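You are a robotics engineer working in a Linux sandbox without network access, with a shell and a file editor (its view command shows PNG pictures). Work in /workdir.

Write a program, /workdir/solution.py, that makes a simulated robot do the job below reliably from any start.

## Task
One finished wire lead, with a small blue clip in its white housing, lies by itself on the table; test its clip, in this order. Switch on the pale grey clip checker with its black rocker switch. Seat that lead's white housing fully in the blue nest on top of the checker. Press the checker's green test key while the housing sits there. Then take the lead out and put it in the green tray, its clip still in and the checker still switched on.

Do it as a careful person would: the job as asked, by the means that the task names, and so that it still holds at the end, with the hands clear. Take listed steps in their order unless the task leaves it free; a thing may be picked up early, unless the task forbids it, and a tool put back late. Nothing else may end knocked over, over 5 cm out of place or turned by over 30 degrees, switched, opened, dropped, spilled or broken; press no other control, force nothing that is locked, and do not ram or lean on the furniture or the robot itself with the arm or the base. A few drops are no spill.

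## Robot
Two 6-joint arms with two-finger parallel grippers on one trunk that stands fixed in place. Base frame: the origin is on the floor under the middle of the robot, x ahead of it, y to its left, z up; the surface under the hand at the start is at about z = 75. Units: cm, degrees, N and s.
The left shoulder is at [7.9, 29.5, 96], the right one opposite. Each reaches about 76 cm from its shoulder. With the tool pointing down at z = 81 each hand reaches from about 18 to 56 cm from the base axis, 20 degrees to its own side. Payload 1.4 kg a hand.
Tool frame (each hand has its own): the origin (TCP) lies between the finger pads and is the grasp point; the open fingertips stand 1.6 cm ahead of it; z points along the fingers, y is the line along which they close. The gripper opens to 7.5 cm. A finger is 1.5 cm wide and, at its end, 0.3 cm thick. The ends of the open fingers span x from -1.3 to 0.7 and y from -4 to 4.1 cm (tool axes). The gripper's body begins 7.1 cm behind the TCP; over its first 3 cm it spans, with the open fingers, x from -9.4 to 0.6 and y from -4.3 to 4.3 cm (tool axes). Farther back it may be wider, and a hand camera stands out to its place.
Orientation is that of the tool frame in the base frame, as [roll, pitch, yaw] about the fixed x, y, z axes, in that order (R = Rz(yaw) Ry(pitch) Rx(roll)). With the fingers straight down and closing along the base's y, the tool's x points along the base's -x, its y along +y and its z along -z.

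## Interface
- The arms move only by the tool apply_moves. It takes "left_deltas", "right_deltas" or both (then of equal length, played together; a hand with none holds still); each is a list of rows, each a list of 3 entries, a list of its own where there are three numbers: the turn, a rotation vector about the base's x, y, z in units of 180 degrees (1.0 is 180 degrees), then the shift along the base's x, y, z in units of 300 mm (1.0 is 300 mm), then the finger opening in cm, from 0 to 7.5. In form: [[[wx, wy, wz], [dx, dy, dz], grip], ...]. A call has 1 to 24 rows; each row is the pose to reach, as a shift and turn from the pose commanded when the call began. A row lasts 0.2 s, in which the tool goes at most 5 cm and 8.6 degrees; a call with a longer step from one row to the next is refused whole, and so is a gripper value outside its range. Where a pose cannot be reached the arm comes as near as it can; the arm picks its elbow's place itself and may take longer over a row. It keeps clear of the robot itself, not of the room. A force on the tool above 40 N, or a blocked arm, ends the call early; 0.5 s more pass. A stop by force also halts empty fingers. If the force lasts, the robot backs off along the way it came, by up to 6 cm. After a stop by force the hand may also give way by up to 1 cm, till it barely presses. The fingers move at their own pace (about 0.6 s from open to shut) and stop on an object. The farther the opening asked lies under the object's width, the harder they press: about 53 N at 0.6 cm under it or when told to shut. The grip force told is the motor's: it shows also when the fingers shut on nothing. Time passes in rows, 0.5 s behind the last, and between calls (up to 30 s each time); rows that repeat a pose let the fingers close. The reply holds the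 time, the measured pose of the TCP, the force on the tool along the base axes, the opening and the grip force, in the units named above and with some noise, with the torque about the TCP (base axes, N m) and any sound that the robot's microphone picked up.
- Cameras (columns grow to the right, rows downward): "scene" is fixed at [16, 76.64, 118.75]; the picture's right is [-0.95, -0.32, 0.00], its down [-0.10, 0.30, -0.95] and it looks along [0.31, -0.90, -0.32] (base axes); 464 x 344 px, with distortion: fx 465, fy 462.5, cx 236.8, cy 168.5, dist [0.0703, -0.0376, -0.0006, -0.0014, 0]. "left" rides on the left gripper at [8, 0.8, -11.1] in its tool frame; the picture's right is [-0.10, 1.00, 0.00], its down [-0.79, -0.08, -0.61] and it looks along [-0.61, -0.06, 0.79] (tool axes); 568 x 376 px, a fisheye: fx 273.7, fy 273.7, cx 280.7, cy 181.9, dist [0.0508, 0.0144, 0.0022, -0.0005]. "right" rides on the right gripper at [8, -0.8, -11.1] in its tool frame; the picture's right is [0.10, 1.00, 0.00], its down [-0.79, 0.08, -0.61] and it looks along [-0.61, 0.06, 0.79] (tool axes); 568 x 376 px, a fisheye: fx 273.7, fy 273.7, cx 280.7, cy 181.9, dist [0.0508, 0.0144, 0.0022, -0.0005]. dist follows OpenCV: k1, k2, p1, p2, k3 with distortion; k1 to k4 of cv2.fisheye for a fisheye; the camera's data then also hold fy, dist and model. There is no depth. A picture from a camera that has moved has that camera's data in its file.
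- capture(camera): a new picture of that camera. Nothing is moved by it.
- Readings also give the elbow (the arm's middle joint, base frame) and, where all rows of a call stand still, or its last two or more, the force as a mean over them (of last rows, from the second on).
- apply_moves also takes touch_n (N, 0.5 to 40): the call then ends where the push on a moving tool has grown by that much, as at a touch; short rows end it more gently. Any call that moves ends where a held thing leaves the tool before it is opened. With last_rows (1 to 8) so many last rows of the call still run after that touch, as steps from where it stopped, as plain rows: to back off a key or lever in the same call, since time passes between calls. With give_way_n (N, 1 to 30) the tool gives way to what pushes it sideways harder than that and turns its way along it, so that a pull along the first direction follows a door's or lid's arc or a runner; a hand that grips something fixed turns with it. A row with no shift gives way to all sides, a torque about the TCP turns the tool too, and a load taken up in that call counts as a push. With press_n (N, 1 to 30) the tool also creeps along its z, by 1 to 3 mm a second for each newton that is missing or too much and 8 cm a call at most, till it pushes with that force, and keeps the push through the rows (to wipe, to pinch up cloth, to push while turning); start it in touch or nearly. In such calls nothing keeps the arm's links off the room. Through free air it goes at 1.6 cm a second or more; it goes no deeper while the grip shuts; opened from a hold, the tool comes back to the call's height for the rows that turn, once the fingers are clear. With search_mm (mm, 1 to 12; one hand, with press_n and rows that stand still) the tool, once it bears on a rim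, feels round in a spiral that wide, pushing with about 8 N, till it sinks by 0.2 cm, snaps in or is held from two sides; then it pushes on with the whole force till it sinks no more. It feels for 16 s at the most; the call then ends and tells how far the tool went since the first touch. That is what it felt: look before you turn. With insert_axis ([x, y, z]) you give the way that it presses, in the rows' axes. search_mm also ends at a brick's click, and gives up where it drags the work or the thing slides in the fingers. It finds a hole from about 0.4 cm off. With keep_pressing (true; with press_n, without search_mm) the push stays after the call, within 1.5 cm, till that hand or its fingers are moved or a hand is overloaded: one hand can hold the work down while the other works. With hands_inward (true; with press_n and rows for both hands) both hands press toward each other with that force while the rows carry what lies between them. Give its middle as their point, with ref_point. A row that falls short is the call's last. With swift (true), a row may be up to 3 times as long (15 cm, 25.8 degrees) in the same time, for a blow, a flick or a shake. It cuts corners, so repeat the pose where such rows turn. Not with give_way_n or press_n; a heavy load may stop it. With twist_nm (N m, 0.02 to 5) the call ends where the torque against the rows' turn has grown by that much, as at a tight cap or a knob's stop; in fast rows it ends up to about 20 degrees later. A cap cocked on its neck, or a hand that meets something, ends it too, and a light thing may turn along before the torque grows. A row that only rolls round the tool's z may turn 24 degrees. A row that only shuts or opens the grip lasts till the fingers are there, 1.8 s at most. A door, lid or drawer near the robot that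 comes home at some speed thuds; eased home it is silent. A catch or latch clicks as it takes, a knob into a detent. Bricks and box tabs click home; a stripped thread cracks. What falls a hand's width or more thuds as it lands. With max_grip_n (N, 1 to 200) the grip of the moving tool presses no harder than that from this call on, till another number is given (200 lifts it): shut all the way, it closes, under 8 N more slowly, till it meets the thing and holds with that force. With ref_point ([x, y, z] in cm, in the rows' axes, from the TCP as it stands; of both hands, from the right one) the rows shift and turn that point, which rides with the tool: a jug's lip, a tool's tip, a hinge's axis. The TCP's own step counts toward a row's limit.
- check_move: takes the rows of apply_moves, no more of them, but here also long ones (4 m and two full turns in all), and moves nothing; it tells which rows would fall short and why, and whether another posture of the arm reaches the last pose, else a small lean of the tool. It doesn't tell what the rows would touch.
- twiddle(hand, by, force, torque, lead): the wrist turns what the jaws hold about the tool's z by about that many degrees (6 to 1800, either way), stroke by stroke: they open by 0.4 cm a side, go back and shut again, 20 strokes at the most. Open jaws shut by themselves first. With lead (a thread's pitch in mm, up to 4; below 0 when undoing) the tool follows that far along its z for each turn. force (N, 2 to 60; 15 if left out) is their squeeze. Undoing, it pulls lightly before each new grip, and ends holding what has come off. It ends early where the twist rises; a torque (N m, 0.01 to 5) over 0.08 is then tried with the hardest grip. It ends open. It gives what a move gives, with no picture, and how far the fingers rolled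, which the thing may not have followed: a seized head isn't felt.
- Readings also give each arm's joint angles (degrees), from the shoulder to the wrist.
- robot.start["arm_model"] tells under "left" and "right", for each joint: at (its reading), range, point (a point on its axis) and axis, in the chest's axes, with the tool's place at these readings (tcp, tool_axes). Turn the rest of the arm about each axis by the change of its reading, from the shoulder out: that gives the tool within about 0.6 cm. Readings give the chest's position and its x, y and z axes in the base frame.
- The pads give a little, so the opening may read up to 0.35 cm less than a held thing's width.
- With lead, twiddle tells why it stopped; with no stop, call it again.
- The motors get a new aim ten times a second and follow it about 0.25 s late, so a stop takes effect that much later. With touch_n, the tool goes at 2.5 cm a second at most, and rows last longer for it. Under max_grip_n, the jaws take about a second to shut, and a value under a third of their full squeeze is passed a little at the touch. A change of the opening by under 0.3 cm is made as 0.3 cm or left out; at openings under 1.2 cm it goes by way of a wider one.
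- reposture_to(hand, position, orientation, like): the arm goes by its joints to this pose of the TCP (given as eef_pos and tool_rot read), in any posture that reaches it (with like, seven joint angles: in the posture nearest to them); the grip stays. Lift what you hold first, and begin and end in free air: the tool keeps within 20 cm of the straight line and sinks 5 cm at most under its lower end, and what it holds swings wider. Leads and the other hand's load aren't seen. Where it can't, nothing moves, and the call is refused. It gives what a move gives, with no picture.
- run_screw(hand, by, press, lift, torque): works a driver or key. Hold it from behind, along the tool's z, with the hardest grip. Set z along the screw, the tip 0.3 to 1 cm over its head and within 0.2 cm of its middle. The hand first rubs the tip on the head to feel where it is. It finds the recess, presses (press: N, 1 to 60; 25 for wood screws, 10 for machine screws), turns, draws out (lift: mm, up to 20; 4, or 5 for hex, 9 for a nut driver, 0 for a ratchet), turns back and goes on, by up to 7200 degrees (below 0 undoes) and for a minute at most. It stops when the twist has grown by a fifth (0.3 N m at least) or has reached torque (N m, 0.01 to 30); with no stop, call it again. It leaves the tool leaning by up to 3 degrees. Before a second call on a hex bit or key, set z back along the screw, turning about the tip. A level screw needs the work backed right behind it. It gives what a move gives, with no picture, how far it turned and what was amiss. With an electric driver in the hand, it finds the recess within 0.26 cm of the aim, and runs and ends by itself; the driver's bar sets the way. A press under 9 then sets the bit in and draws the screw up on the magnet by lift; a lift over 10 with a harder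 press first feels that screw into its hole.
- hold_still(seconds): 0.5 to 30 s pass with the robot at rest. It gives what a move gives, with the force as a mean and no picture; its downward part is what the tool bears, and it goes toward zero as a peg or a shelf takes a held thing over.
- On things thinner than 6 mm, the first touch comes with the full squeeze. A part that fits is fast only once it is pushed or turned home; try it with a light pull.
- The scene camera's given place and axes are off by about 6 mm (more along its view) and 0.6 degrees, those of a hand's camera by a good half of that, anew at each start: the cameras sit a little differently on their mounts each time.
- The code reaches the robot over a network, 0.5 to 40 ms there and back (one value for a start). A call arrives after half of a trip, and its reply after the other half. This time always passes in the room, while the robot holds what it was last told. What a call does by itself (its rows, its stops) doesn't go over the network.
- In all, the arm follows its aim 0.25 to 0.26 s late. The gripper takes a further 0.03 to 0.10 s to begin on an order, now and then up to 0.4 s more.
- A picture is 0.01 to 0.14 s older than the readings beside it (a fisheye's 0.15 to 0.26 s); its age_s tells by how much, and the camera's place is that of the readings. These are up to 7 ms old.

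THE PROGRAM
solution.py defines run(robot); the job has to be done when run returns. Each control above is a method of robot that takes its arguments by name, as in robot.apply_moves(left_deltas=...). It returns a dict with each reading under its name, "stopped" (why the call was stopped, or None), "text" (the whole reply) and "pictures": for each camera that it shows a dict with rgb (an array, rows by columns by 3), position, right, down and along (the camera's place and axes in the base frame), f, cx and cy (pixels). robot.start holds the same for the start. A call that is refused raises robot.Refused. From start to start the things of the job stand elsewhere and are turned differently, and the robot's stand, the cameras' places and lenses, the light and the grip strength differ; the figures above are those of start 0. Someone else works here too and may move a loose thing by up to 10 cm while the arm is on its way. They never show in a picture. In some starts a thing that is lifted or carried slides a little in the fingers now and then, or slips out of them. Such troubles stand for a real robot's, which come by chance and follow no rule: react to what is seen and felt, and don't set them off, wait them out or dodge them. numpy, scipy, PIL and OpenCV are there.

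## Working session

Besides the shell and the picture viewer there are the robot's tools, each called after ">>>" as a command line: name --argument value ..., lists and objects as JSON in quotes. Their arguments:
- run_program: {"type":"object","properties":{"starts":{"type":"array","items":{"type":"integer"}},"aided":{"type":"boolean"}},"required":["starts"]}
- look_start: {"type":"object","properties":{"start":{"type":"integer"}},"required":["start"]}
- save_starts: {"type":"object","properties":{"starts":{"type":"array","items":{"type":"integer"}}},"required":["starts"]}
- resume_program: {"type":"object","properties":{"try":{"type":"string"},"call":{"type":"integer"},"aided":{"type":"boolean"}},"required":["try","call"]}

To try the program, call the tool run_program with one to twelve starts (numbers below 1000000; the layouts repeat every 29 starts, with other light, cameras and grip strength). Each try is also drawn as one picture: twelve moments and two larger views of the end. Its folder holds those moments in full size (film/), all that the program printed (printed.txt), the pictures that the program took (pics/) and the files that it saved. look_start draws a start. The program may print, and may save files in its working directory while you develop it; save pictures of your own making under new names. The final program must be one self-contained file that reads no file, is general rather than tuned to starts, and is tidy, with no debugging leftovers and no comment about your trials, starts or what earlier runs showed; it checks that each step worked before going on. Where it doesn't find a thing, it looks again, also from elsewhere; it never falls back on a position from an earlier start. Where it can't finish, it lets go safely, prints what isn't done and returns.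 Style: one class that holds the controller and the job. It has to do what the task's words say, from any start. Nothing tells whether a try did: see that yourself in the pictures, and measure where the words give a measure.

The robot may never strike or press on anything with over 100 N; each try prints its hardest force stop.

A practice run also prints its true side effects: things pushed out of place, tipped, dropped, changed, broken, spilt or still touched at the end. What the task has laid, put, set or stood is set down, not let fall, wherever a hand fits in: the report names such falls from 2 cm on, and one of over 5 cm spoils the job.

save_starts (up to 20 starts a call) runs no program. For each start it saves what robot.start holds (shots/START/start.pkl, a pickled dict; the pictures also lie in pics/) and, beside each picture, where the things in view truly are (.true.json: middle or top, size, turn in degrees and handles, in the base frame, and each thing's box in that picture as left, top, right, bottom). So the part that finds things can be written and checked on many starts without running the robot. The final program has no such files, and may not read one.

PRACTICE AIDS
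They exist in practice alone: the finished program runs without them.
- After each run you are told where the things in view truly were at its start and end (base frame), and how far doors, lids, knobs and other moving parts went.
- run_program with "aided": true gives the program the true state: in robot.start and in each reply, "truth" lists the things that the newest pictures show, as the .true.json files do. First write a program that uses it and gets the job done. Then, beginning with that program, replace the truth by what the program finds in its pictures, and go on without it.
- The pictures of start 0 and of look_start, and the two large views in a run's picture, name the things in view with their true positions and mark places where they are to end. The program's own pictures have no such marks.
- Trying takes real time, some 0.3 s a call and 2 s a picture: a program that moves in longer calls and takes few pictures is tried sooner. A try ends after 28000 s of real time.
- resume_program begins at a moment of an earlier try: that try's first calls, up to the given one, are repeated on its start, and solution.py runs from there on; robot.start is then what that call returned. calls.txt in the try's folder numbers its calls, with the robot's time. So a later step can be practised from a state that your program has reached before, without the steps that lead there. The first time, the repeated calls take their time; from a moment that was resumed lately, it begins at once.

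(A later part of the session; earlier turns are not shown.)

```bash
cd /workdir && ls && cat dev/core.py
```

```text
build.py
crop.py
dev
dry.py
fits.py
kin.py
mont.py
pics
plot.py
pv.py
runs
shots
solution.py
start0
tab.py
"""Tests the clip of the lone wire lead in the clip checker, then lays the lead in the green tray.

Units are cm and degrees. A pose is a 4 x 4 matrix. The housing's frame has x toward its nose and y across its
width. The checker's frame has its origin in the middle of the nest's mouth, z up and the test key toward -x.
"""
from itertools import product
from types import SimpleNamespace

import cv2
import numpy as np
from scipy.optimize import least_squares
from scipy.spatial.transform import Rotation

HANDS = ("left", "right")
TABLE = 75.0
TABLE_AREA = np.array([15, -40]), np.array([80, 40])
SEARCH_PLACES = [(x, y) for x in (60, 42) for y in (0, 18, -18)]

HOUSING = np.array([1.2, 0.55, 0.4])  # half sizes, as for all boxes below
NOSE, WIRE_END = np.array([1.2, 0, 0]), np.array([-13.4, 3.3, 0])
TRAY, TRAY_WALL = np.array([8.3, 4.25, 1.3]), 0.25
NEST_HEIGHT, NEST_DEPTH, DECK = 5.7, 1.3, -1.645
NEST, MOUTH = np.array([1.49, 1.59, -DECK / 2]), np.array([0.475, 0.615])
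CASE_AT, CASE = np.array([-1.22, -3.16, (DECK - NEST_HEIGHT) / 2]), np.array([4.97, 6.46, (DECK + NEST_HEIGHT) / 2])
KEY_TOP, KEY_RADIUS = np.array([-3.9, -3.2, -0.8]), 0.8
ROCKER_AT, ROCKER, ROCKER_TILT = np.array([-3.9, 0.61, DECK]), np.array([0.684, 1.087, 0.537]), 12.0
LAMPS = {"no clip": (-1.75, -5.0, -1.57), "pass": (-0.28, -5.0, -1.57), "power": (1.19, -5.0, -1.57)}
LAMP_RADIUS = 0.3

TIP_Z, TIP_FRONT, TIP_BACK = 1.6, 0.59, -0.52  # the end of a finger, in the tool's frame
WRIST_TO_TCP, WRIST_LINK, FOREARM_BEND = np.array([4.4, 0.0, 16.63]), 7.4, 13.76
HULL = np.array([(x, y, z) for x, z in ((0.6, 1.6), (0.6, -7.1), (-9.4, -7.1)) for y in (-4.4, 4.4)]
                + [(9.5, 0, -10), (9.5, 0, -12.3)])  # corners of the open gripper and of its camera
FINGERTIP = np.array([TIP_FRONT, 0, TIP_Z])
WIDE_OPEN, AJAR = 7.5, 2.8
FINGERS = np.array([(x, side * (AJAR / 2 + 0.3 + 0.2 * back), TIP_Z - back) for back in range(7) for side in (-1, 1)
                    for x in (TIP_FRONT, TIP_BACK - 0.88 * back)])
PLAY = np.array([0.18, 0.7, 0.45, 0.4, 0.33, 0.3])  # degrees by which friction holds each joint short of its aim
STIFFNESS = np.array([8000, 8000, 8000, 1000, 1000, 1000])  # of the joints, in N cm a radian
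JOINTS = [0, 1, 3, 4, 5, 6]  # the third of the seven readings belongs to no joint
X, Y, Z = np.eye(3)


# ---------------------------------------------------------------- geometry

def unit(v):
    return v / np.linalg.norm(v, axis=-1, keepdims=True)


def turn(axis, degrees):
    """The rotation matrix about the x (0), y (1) or z (2) axis."""
    c, s = np.cos(np.radians(degrees)), np.sin(np.radians(degrees))
    i, j = (axis + 1) % 3, (axis + 2) % 3
    matrix = np.eye(3)
    matrix[i, i], matrix[i, j], matrix[j, i], matrix[j, j] = c, -s, s, c
    return matrix


def pose(position=(0, 0, 0), rotation=np.eye(3)):
    matrix = np.eye(4)
    matrix[:3, :3], matrix[:3, 3] = rotation, position
    return matrix


def inverse(frame):
    return pose(-frame[:3, 3] @ frame[:3, :3], frame[:3, :3].T)


def place(frame, points):
    return np.asarray(points, float) @ frame[:3, :3].T + frame[:3, 3]


def shifted(frame, shift):
    return pose(frame[:3, 3] + shift, frame[:3, :3])


def nudged(frame, step):
    """The frame after a shift (step[:3]) and a turn (step[3:]) along its own axes."""
    return frame @ pose(step[:3], cv2.Rodrigues(np.radians(step[3:]))[0])


def difference(frame, other):
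    """The step that nudges one frame into the other."""
    between = inverse(frame) @ other
    return np.r_[between[:3, 3], Rotation.from_matrix(between[:3, :3]).as_rotvec(degrees=True)]


def heading(vector):
    return np.degrees(np.arctan2(vector[1], vector[0]))


def level(frame, height):
    return pose((*frame[:2, 3], height), turn(2, heading(frame[:3, 0])))


def first(results):
    return next((result for result in results if result is not None), None)


def facing(tilt, yaw):
    """The tool's rotation when it is raised from straight down by tilt, toward yaw, its camera underneath."""
    return turn(2, yaw) @ turn(1, 180 - tilt)


# ---------------------------------------------------------------- kinematics

def read_arm(start, hand):
    """An arm's build and state. Its offsets, shift and mount stand for the errors of its readings."""
    model = start["arm_model"][hand]
    points = np.array(model["point"]) + start["chest position"]
    arm = SimpleNamespace(
        name=hand, side=1 if hand == "left" else -1, base=np.r_[points[0, :2], points[1, 2]],
        shoulder=np.linalg.norm(points[1, :2] - points[0, :2]), upper=np.linalg.norm(points[3] - points[1]),
        fore=np.linalg.norm(points[4] - points[3]), limits=np.array(model["range"])[JOINTS],
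        offsets=np.zeros(6), shift=np.zeros(3), mount=read_mount(start, hand), mount_share=0.0,
        opening=start[hand + "_gripper_width"], grip=WIDE_OPEN, load=np.zeros(6), held=None, parked=False)
    arm.q = arm.aim = read_joints(arm, start)
    return arm


def forward(arm, q):
    pitches = np.radians([q[1], q[1] + q[2] - FOREARM_BEND, q[1] + q[2] + q[3]])
    links = np.array([arm.upper, arm.fore, WRIST_LINK])
    swing = turn(2, -arm.side * q[0])
    wrist = swing @ [arm.shoulder + links @ np.sin(pitches), 0, links @ np.cos(pitches)]
    rotation = swing @ turn(1, q[1] + q[2] + q[3]) @ turn(0, arm.side * (90 - q[4])) @ turn(2, -arm.side * q[5])
    return pose(arm.base + wrist + rotation @ WRIST_TO_TCP, rotation)


def backward(arm, tool):
    """The joint angles for a pose of the tool; NaN where the arm is too short."""
    wrist = place(tool, -WRIST_TO_TCP) - arm.base
    swing = heading(wrist)
    m = turn(2, -swing) @ tool[:3, :3]
    pitch = np.arctan2(m[0, 2], m[2, 2]) % (2 * np.pi)
    lean, roll = np.degrees([np.arcsin(np.clip(-m[1, 2], -1, 1)), np.arctan2(m[1, 0], m[1, 1])])
    out = np.hypot(*wrist[:2]) - arm.shoulder - WRIST_LINK * np.sin(pitch)
    up = wrist[2] - WRIST_LINK * np.cos(pitch)
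    cosine = (out ** 2 + up ** 2 - arm.upper ** 2 - arm.fore ** 2) / (2 * arm.upper * arm.fore)
    if abs(cosine) > 1:
        return np.full(6, np.nan)
    bend = np.arccos(cosine)
    shoulder = np.degrees(np.arctan2(out, up) - np.arctan2(arm.fore * np.sin(bend), arm.upper + arm.fore * cosine))
    elbow = np.degrees(bend) + FOREARM_BEND
    return np.array([-arm.side * swing, shoulder, elbow, np.degrees(pitch) - shoulder - elbow,
                     90 - arm.side * lean, -arm.side * roll])


def tool_pose(arm, q):
    """Where the tool truly is at these readings."""
    return shifted(forward(arm, q + arm.offsets), arm.shift)


def joints_for(arm, tool):
    return backward(arm, shifted(tool, -arm.shift)) - arm.offsets


def jacobian(arm, q, point=(0, 0, 0)):
    """Shift of a point of the tool and turn of the tool, along the base's axes, for a degree of each joint."""
    tool = forward(arm, q) @ pose(point)
    steps = np.array([difference(tool, forward(arm, q + 0.01 * joint) @ pose(point)) for joint in np.eye(6)]) / 0.01
    return np.kron(np.eye(2), tool[:3, :3]) @ steps.T


def read_joints(arm, reply):
    """The joint angles, which are read to a tenth of a degree, made finer by the reading of the tool's place."""
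    q = np.array(reply[arm.name + "_joint angles"])[JOINTS]
    slopes = jacobian(arm, q)[:3]
    miss = reply[arm.name + "_eef_pos"] - forward(arm, q)[:3, 3]
    return q + slopes.T @ np.linalg.solve(slopes @ slopes.T + 0.2 * np.eye(3), miss)


def lowest(tool):
    return place(tool, HULL)[:, 2].min()


def joint_room(arm, q):
    """Degrees left to the nearest joint limit or to a stretched elbow; below zero where q cannot be taken."""
    if np.isnan(q).any():
        return -1.0
    return min((q - arm.limits[:, 0]).min(), (arm.limits[:, 1] - q).min(), (q[2] - FOREARM_BEND - 14) / 2)


# ---------------------------------------------------------------- cameras

def read_tool(reply, hand):
    return pose(reply[hand + "_eef_pos"], Rotation.from_euler("xyz", reply[hand + "_tool_rot"], degrees=True).as_matrix())


def read_mount(start, hand):
    """The pose of a hand's camera on its gripper, as the robot gives it."""
    picture = start["pictures"][hand]
    u, _, w = np.linalg.svd(np.array([picture["right"], picture["down"], picture["along"]], float).T)
    return inverse(read_tool(start, hand)) @ pose(picture["position"], u @ w)


def read_view(picture, arm):
    """A hand camera's picture in linear and in log light, with its lens and the arm's state when it was taken."""
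    linear = (np.asarray(picture["rgb"], np.float32) / 255) ** 2.2
    return SimpleNamespace(
        linear=linear, log=np.log(cv2.GaussianBlur(linear, (0, 0), 0.8) + 0.004), size=np.array(linear.shape[1::-1]),
        focal=np.array([picture["f"], picture.get("fy", picture["f"])]), middle=np.array([picture["cx"], picture["cy"]]),
        lens=np.r_[np.asarray(picture["dist"], float)[::-1], 1.0], arm=arm, q=arm.q, opening=arm.opening)


def camera_pose(view):
    return tool_pose(view.arm, view.q) @ view.arm.mount


def project(view, points):
    """Pixels of points in the camera's frame."""
    radius = np.hypot(points[..., 0], points[..., 1]) + 1e-9
    theta = np.arctan2(radius, points[..., 2])
    scale = theta * np.polyval(view.lens, np.minimum(theta, 1.6) ** 2) / radius
    return points[..., :2] * scale[..., None] * view.focal + view.middle


def in_picture(view, pixels, margin=3):
    return np.all((pixels >= margin) & (pixels < view.size - margin), axis=-1)


def sample(image, pixels, how=cv2.INTER_LINEAR):
    return cv2.remap(image, pixels.astype(np.float32), None, how, borderMode=cv2.BORDER_REPLICATE)


def gripper_mask(view):
    """Where the camera's own gripper covers the picture."""
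    mask = np.zeros(view.size[::-1], np.uint8)
    half, to_camera = view.opening / 2, inverse(view.arm.mount)
    pieces = [[(x, y, z) for x in (-9, 1.2) for y in (-5.5, 0, 5.5) for z in (-6.0, -9)]]
    for side in (-1, 1):
        pieces.append([(x, side * (half + out), z) for x, out, z in (
            (0.7, -0.1, 1.7), (0.7, 0.45, 1.7), (-0.6, -0.1, 1.7), (-4.5, -0.1, -2.5), (-8, -0.1, -6),
            (0.8, -0.1, -6), (0.8, 2.2, -6))])
    for piece in pieces:
        cv2.fillConvexPoly(mask, cv2.convexHull(project(view, place(to_camera, piece)).round().astype(np.int32)), 1)
    mask[int(project(view, place(to_camera, [0, 0, -6.5]))[1]):] = 1
    return mask


def top_view(view, height, low, high, step):
    """The picture laid on a level plane: its points, their log colours and which of them the camera sees."""
    xs, ys = np.arange(low[0], high[0], step), np.arange(low[1], high[1], step)
    points = np.stack(np.broadcast_arrays(xs[None], ys[:, None], height), -1)
    pixels = project(view, place(inverse(camera_pose(view)), points))
    seen = in_picture(view, pixels) & (sample(gripper_mask(view), pixels, cv2.INTER_NEAREST) == 0)
    return points, sample(view.log, pixels), seen


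# ---------------------------------------------------------------- outlines
# An outline is what an eye sees of a thing's edges, in the thing's frame: an array of rows that hold a point, the
# outward direction there, and the mix of red, green and blue that grows in that direction.

def outline(points, outward, mix):
    points = np.reshape(points, (-1, 3))
    return np.hstack([points, np.reshape(outward, (-1, 3)), np.tile(np.asarray(mix, float), (len(points), 1))])


def edge_outline(eye, start, end, inside, mix, count, span=(0.15, 0.85)):
    start, end = np.asarray(start, float), np.asarray(end, float)
    points = start + np.linspace(*span, count)[:, None] * (end - start)
    outward = unit(np.cross(end - start, points - eye))
    return outline(points, outward * np.sign(((points - inside) * outward).sum(1))[:, None], mix)


def box_outline(eye, frame, half, bevel, mix, count, standing=False):
    """The silhouette of a box with rounded edges; a standing box has sharp edges at its foot."""
    eye, parts = place(inverse(frame), eye), [np.zeros((0, 9))]
    for along, sign_a, sign_b in product(range(3), (-1, 1), (-1, 1)):
        a, b = (along + 1) % 3, (along + 2) % 3
        if (sign_a * eye[a] > half[a]) == (sign_b * eye[b] > half[b]):
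            continue
        corner = np.zeros(3)
        corner[[a, b]] = sign_a, sign_b
        radius = 0 if standing and corner[2] < 0 else bevel
        middle, reach = corner * (half - radius), np.eye(3)[along] * (half[along] - bevel)
        part = edge_outline(eye, middle - reach, middle + reach, middle - corner, mix, count, (0.1, 0.9))
        parts.append(outline(place(frame, part[:, :3] + radius * part[:, 3:6]), part[:, 3:6] @ frame[:3, :3].T, mix))
    return np.vstack(parts)


def face_outline(eye, half, height, mix, counts):
    """The four edges of a level rectangle."""
    corners = [(sx * half[0], sy * half[1], height) for sx, sy in ((1, -1), (1, 1), (-1, 1), (-1, -1))]
    return np.vstack([edge_outline(eye, corners[i], corners[(i + 1) % 4], height * Z, mix, counts[i % 2], (0.2, 0.8))
                      for i in range(4)])


def key_outline(eye):
    parts = []
    for side, height, bevel in ((0, KEY_TOP[2], 0.12), (180, DECK, 0.0)):
        around = np.radians(heading(KEY_TOP - eye) + side + np.linspace(-77, 77, 10))
        radial = np.c_[np.cos(around), np.sin(around), 0 * around]
        points = np.r_[KEY_TOP[:2], height - bevel] + (KEY_RADIUS - bevel) * radial
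        outward = unit(np.cross(np.cross(Z, radial), points - eye))
        outward *= np.sign((outward * (radial + (Z if bevel else -Z))).sum(1))[:, None]
        parts.append(outline(points + bevel * outward, outward, (1, 0, 0)))
    return np.vstack(parts)


def lamp_outline(eye, middle):
    across = unit(np.cross(middle - eye, Z))
    around = np.linspace(0, 2 * np.pi, 8, endpoint=False)[:, None]
    outward = np.cos(around) * across + np.sin(around) * np.cross(unit(middle - eye), across)
    return outline(middle + LAMP_RADIUS * outward, outward, (0, 0, 1))


def behind_box(eye, points, frame, half):
    """Which points a box hides from the eye."""
    eye, points = place(inverse(frame), eye), place(inverse(frame), points)
    way = points - eye + 1e-9
    first, second = (-half - eye) / way, (half - eye) / way
    enter = np.minimum(first, second).max(1)
    return (enter < np.maximum(first, second).min(1)) & (enter < 0.995)


def checker_outline(eye, lit):
    rocker = pose(ROCKER_AT, turn(0, ROCKER_TILT if "power" in lit else -ROCKER_TILT))
    nest = pose((0, 0, DECK / 2))
    case = box_outline(eye, pose(CASE_AT), CASE, 0.47, (0, 0, -1), 14)
    parts = [np.vstack([box_outline(eye, nest, NEST, 0.04, (1, 0, 0), 8, standing=True),
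                        face_outline(eye, MOUTH, 0, (0, 0.5, 0.5), (5, 5))[:20 if eye[2] > 3 else 0]]),
             key_outline(eye), box_outline(eye, rocker, ROCKER, 0.12, (0.3, 0.4, 0.3), 5),
             np.vstack([lamp_outline(eye, np.array(middle)) for name, middle in LAMPS.items() if name not in lit])]
< truncated lines 342-356 >
...eye, front, back, inside, mix, 4, (0.3, 0.8)),
                  edge_outline(eye, back, (TIP_BACK - 1.32, y, 0.1), inside, mix, 6, (0.2, 1.0)),
                  edge_outline(eye, outer, (TIP_FRONT + 0.05, y + side * 0.747, -1.2), inside, mix, 8, (0.15, 0.9))]
    return np.vstack(parts)


def draw_outline(view, in_camera, edges, masked):
    """The edges of an outline that are in the picture, with their pixels and their outward directions there."""
    pixels = project(view, place(in_camera, edges[:, :3]))
    normals = unit(project(view, place(in_camera, edges[:, :3] + 0.02 * edges[:, 3:6])) - pixels)
    keep = in_picture(view, pixels)
    if masked and len(edges):
        keep &= sample(gripper_mask(view), pixels[None], cv2.INTER_NEAREST)[0] == 0
    return edges[keep], pixels[keep], normals[keep]


def match_outline(view, guess, shape, reach, depths=(0,), yaws=(0,), masked=True):
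    """Slides an outline over the picture; gives the thing's pose in the camera where the contrast fits best."""
    best, stride = (-np.inf, guess), 1 if reach <= 12 else 2
    shifts = np.array(list(product(range(-reach, reach + 1, stride), repeat=2)))
    for depth, yaw in product(depths, yaws):
        trial = shifted(guess, depth * unit(guess[:3, 3])) @ pose(rotation=turn(2, yaw))
        edges, pixels, normals = draw_outline(view, trial, shape(inverse(trial)[:3, 3]), masked)
        if len(edges) < 8:
            continue
        spots = pixels + shifts[:, None]
        rise = ((sample(view.log, spots + 1.5 * normals) - sample(view.log, spots - 1.5 * normals)) * edges[:, 6:]).sum(2)
        scores = np.clip(rise, -0.4, 0.6).mean(1)
        if scores.max() > best[0]:
            near = project(view, trial[:3, 3] + 0.01 * np.eye(3)) - project(view, trial[:3, 3])
            best = scores.max(), shifted(trial, 0.01 * np.linalg.pinv(near.T) @ shifts[scores.argmax()])
    return best[1]


def find_edges(view, edges, pixels, normals, reach):
    """Along each normal, the offset of the steepest rise, and whether there is a clear one."""
    steps = np.arange(-reach - 1, reach + 1.01, 0.25)
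    line = pixels[:, None] + steps[:, None] * normals[:, None]
    colours = sum(sample(view.linear, line + k * (normals[:, ::-1] * (1, -1))[:, None], cv2.INTER_CUBIC) for k in (-1, 0, 1))
    profile = (colours * edges[:, None, 6:]).sum(2)
    rise = profile[:, 4:] - profile[:, :-4]
    rows, peak = np.arange(len(edges)), rise[:, 2:-2].argmax(1) + 2
    before, top, after = rise[rows, peak - 2], rise[rows, peak], rise[rows, peak + 2]
    offsets = steps[peak + 2] + 0.25 * (after - before) / np.maximum(2 * top - before - after, 1e-6)
    return offsets, (top >= np.maximum(before, after)) & (top > 0.05 * np.abs(profile).mean(1) + 0.002)


def fit_outline(sights, guess, spread, reaches, prior=None, masked=True):
    """Fits a thing's pose to its edges in one or more pictures.

    Each sight holds a view, the pose of the common frame in its camera, and the thing's outline as a function of the
    eye. spread says how far the pose may lie from the prior. Gives the pose, its covariance and the share of the
    outline that was found."""
    frame, prior, stiffness = guess, guess if prior is None else prior, np.diag(1 / np.square(spread))
    information, share = stiffness, 0.0
    for reach in reaches:
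        found, total = [], 0
        for view, to_camera, shape in sights:
            in_camera = to_camera @ frame
            edges, pixels, normals = draw_outline(view, in_camera, shape(inverse(in_camera)[:3, 3]), masked)
            if len(edges):
                offsets, clear = find_edges(view, edges, pixels, normals, reach)
                found.append((view, to_camera, edges[clear, :3], (pixels + offsets[:, None] * normals)[clear], normals[clear]))
                total += len(edges)
        if total < 8:
            break

        def misses(trial):
            return np.concatenate([((project(view, place(to_camera @ trial, points)) - targets) * normals).sum(1)
                                   for view, to_camera, points, targets, normals in found])

        for _ in range(3):
            miss = misses(frame)
            slopes = np.array([misses(nudged(frame, 1e-3 * axis)) - miss for axis in np.eye(6)]) / 1e-3
            weights = (1 + (miss / (0.35 * reach)) ** 2) ** -2 / 0.5 ** 2
            information = (slopes * weights) @ slopes.T + stiffness
            frame = nudged(frame, np.linalg.solve(information, stiffness @ difference(frame, prior) - slopes @ (weights * miss)))
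        share = np.sum(np.abs(misses(frame)) < 0.7) / total
    return SimpleNamespace(pose=frame, covariance=np.linalg.inv(information), share=share)


def fit_mount(view, mount):
    """Where the camera truly sits on its gripper, from the fingertips in its picture."""
    def shape(eye):
        return finger_outline(eye, view.opening)

    rough = match_outline(view, inverse(mount), shape, 20, depths=(-0.8, -0.4, 0, 0.4, 0.8), masked=False)
    fit = fit_outline([(view, np.eye(4), shape)], rough, [0.5] * 3 + [0.01, 0.01, 0.2], (3, 2, 1.5), masked=False)
    return inverse(fit.pose), fit.share


# ---------------------------------------------------------------- finding things

def grid(xs, ys):
    return np.array(list(product(xs, ys)), float)


def match_pattern(view, height, area, step, contrasts, yaws):
    """Scores a pattern at every place of a level plane; gives the places, the best scores and their yaws.

    A contrast holds points inside, points outside, and the mix of log colours by which they differ by about 1. The
    weakest contrast counts."""
    points, colours, seen = top_view(view, height, *area, step)
    pad = int(max(np.linalg.norm(np.vstack(c[:2]), axis=1).max() for c in contrasts) / step) + 2
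    maps = [np.pad(np.where(seen, colours @ np.float32(mix), np.nan), pad, constant_values=np.nan) for *_, mix in contrasts]
    best, best_yaw = np.zeros(seen.shape), np.zeros(seen.shape)
    for yaw in yaws:
        def mean(image, spots):
            cells = pad + np.rint(spots @ turn(2, yaw)[:2, :2].T / step).astype(int)
            return sum(image[row:row + seen.shape[0], col:col + seen.shape[1]] for col, row in cells) / len(spots)

        score = np.min([mean(image, inside) - mean(image, outside) for image, (inside, outside, _) in zip(maps, contrasts)], 0)
        best_yaw[score > best] = yaw
        best = np.fmax(best, score)
    return points, best, best_yaw


def peaks(points, scores, yaws, least, apart, count):
    """The level poses at the highest scores."""
    scores = scores.copy()
    for _ in range(count):
        at = np.unravel_index(scores.argmax(), scores.shape)
        if scores[at] < least:
            return
        scores[np.linalg.norm(points - points[at], axis=2) < apart] = 0
        yield pose(points[at], turn(2, yaws[at]))


def around(point, reach):
    return point[:2] - reach, point[:2] + reach


def fit_checker(view, guess, lit, rough):
    """The checker's pose in the camera, from a rough or a close guess in the base frame; None if it isn't there."""
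    def shape(eye):
        return checker_outline(eye, lit)

    start = inverse(camera_pose(view)) @ guess
    depths = np.linalg.norm(start[:3, 3]) * np.array((-0.08, -0.04, 0, 0.04, 0.08) if rough else (-0.02, 0, 0.02))
    start = match_outline(view, start, shape, 18 if rough else 10, depths, range(-20, 21, 5) if rough else (0,))
    fit = fit_outline([(view, np.eye(4), shape)], start, [2] * 3 + [5] * 3, (4, 3, 2, 1.5))
    return fit if fit.share > 0.6 else None


def lit_lamps(view, checker):
    """The lamps that are not darker than the deck beside them."""
    to_camera = inverse(camera_pose(view)) @ checker
    lamps = np.array(list(LAMPS.values())) + 0.12 * Z
    own, deck = (sample(view.log, project(view, place(to_camera, points))[None])[0].max(1) for points in (lamps, lamps + 1.2 * Y))
    return {name for name, light in zip(LAMPS, own) if light > np.median(deck) - 0.1}


def spot_checker(view, area):
    """Rough poses at which a green key and a blue nest stand on a pale deck."""
    key, nest = grid([KEY_TOP[0]], [KEY_TOP[1]]), grid((-0.8, 0.8), (-0.8, 0.8))
    deck = np.array([(-3.9, -1.5), (-3.9, -4.9), (-1.9, -3.2), (0.5, -3.4), (-4.5, -7)])
    contrasts = [(key, deck, (-0.8, 0.8, 0)), (nest, deck, (-1, 0, 1)), (deck, nest, (0.7, 0, 0))]
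    found = match_pattern(view, TABLE + NEST_HEIGHT - 0.7, area, 0.3, contrasts, range(0, 360, 10))
    return [shifted(spot, 0.7 * Z) for spot in peaks(*found, 0.4, 3, 3)]


def spot_housings(view, area, height):
    """Rough poses of white housings that lie by themselves; their noses may point either way."""
    body = grid((-0.7, 0, 0.7), [0])
    beside = [grid((-0.7, 0, 0.7), [y]) for y in (-1.3, 1.3)] + [grid([x], (-0.4, 0.4)) for x in (-2.1, 2.1)]
    contrasts = [(body, side, (0, 0, 1)) for side in beside] + [(body, np.vstack(beside[:2]), (-1, 0.5, 1))]
    points, scores, yaws = match_pattern(view, height, area, 0.15, contrasts, range(0, 180, 10))
    _, colours, seen = top_view(view, height, *area, 0.15)
    blue, tint = colours[..., 2], colours[..., 2] - colours[..., 0]
    for spot in peaks(points, scores, yaws, 0.4, 2, 6):
        distance = np.linalg.norm(points - spot[:3, 3], axis=2)
        own = distance < 0.4
        white = seen & (blue > blue[own].mean() - 0.5) & (abs(tint - tint[own].mean()) < 0.3)
        if white[(distance > 2.2) & (distance < 4)].mean() < 0.03:
            yield spot


def housing_outline(eye):
    """The housing's silhouette; at the rear, where the clip stands out, the edge of the face that is seen."""
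    mix, face = (-0.2, -0.4, -0.4), np.sign(eye[2]) * HOUSING[2]
    edges = box_outline(eye, np.eye(4), HOUSING, 0.02, mix, 10)
    rear = edge_outline(eye, (-HOUSING[0], -HOUSING[1], face), (-HOUSING[0], HOUSING[1], face), face * Z, mix, 8)
    return np.vstack([edges[edges[:, 0] > 0.05 - HOUSING[0]], rear])


def fit_lying_housing(view, guess):
    """The pose of a housing that lies near the guess, its nose away from the blue clip; None if there is none."""
    to_camera = inverse(camera_pose(view))
    start = match_outline(view, to_camera @ guess, housing_outline, 8, yaws=range(-20, 21, 5))
    start = camera_pose(view) @ start
    start[2, 3] = guess[2, 3]
    fit = fit_outline([(view, to_camera, housing_outline)], start, [1, 1, 0.1, 0.5, 0.5, 15], (3, 2, 1.5))
    ends = [sample(view.log, project(view, place(to_camera @ fit.pose, [[(x, y, 0.3) for y in (-0.2, 0, 0.2)]])))[0]
            @ (-1, 0, 1) for x in (-1.35, 1.35)]
    clip = ends[0].mean() - ends[1].mean()
    if fit.share < 0.35 or abs(clip) < 0.3:
        return None
    return level(fit.pose, guess[2, 3]) @ pose(rotation=turn(2, 0 if clip > 0 else 180))


def tray_outline(eye):
    return box_outline(eye, np.eye(4), TRAY, 0.1, (1, -1, 0), 12)


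def fit_tray(view, guess):
    """The pose of the green tray's middle, if it stands near the guess."""
    to_camera = inverse(camera_pose(view))
    start = camera_pose(view) @ match_outline(view, to_camera @ guess, tray_outline, 12, yaws=range(-8, 9, 2))
    start[2, 3] = guess[2, 3]
    fit = fit_outline([(view, to_camera, tray_outline)], start, [2, 2, 0.1, 0.3, 0.3, 10], (6, 4, 3))
    return level(fit.pose, guess[2, 3]) if fit.share > 0.25 else None


def find_tray(view):
    """The pose of the green tray's middle; None if it isn't wholly in view."""
    long, short = (-6, -2, 2, 6), (-2.5, 0, 2.5)
    walls = [(grid([7.2 * side], short), grid([10 * side], short), (-1, 1, 0)) for side in (-1, 1)]
    walls += [(grid(long, [3.2 * side]), grid(long, [6 * side]), (-1, 1, 0)) for side in (-1, 1)]
    spots = peaks(*match_pattern(view, TABLE + TRAY[2], TABLE_AREA, 0.3, walls, range(0, 180, 4)), 0.5, 5, 2)
    return first(fit_tray(view, spot) for spot in spots)


# ---------------------------------------------------------------- grips, as poses of the tool on the housing

SEATED = pose((0, 0, HOUSING[0] - NEST_DEPTH), turn(1, 90))  # in the checker's frame: nose down, latch at its mark
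LEAN = (7, 9)


def entering(side, corner, lean):
    """The housing's pose in the checker's frame as it leans, by a share of its full lean, on a corner of its nose.

    The corner's place counts from the corner of the mouth that it is to find."""
    signs = np.array([1, side, 1])
    tilt = turn(1, lean * LEAN[0]) @ turn(0, -side * lean * LEAN[1])
    return pose(signs * (np.r_[MOUTH, 0] + corner), tilt @ SEATED[:3, :3]) @ pose(-signs * HOUSING)


def grip_at(corner, rotation):
    """The tool's pose with the front corner of its fingertips at a point."""
    return pose(corner - rotation @ (TIP_FRONT, 0, TIP_Z), rotation)


def nose_grip(tilt):
    """On the nose half, from the latch's side."""
    return grip_at((0.2 + 0.65 * np.tan(np.radians(tilt)), 0, -HOUSING[2]), facing(tilt, 0))


def reversed_nose_grip(tilt):
    """On the nose half, from the latch's side, with the camera over the nose."""
    return grip_at((1.35, 0, -HOUSING[2]), facing(tilt, 180))


def rear_grip(tilt=60):
    """On the rear end, from the side opposite the latch; with the nose down the tool is raised by tilt."""
    return grip_at((-0.35, 0, 0.25), turn(1, -90) @ facing(tilt, 0))


def layings():
    """Poses of the housing in the tray's frame with its nose on the floor and its wire rising, the flattest first."""
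    chord = turn(2, heading(NOSE - WIRE_END)).T
    options = product(range(0, 80, 5), range(-180, 180, 15), (0, -15, 15), (6.7, 6.0, 5.3), (0, 180))
    for rise, roll, skew, out, end in sorted(options, key=lambda o: o[0] + 12 * abs(np.sin(np.radians(o[1]))) - 8 * o[3] + abs(o[2]) / 8):
        housing = pose(turn(2, end + skew) @ (out * X), turn(2, end + skew) @ turn(1, rise) @ turn(0, roll) @ chord) @ pose(-NOSE)
        yield shifted(housing, (TRAY_WALL - TRAY[2] + abs(housing[2, :3]) @ HOUSING - housing[2, 3]) * Z)


def clears_tray(tool):
    """Whether a gripper, given in the tray's frame, keeps off the tray's floor, walls and rim."""
    fingers = place(tool, FINGERS)
    inside = np.all(abs(fingers[:, :2]) < TRAY[:2] - TRAY_WALL - 0.4, axis=1) & (fingers[:, 2] > -0.3 - TRAY[2])
    return np.all(inside | (fingers[:, 2] > TRAY[2] + 0.5)) and place(tool, HULL[2:])[:, 2].min() > TRAY[2] + 1.5


def centred(held):
    """A housing's pose in the tool's frame once the fingers have squared it between them."""
    nose = unit(held[:3, 0] * (1, 0, 1))
    across = Y * np.sign(held[1, 1])
    return pose(held[:3, 3] * (1, 0, 1), np.c_[nose, across, np.cross(nose, across)])


def viewpoint(arm, target, distance, slant, yaw, roll=0):
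    """The tool's pose from which its camera sees a point clear of the fingers; slant counts from straight down."""
    sight = facing(slant, yaw) @ turn(2, roll)
    rotation = sight @ turn(1, 17)
    return pose(target - distance * sight[:, 2] - rotation @ arm.mount[:3, 3], rotation)
```

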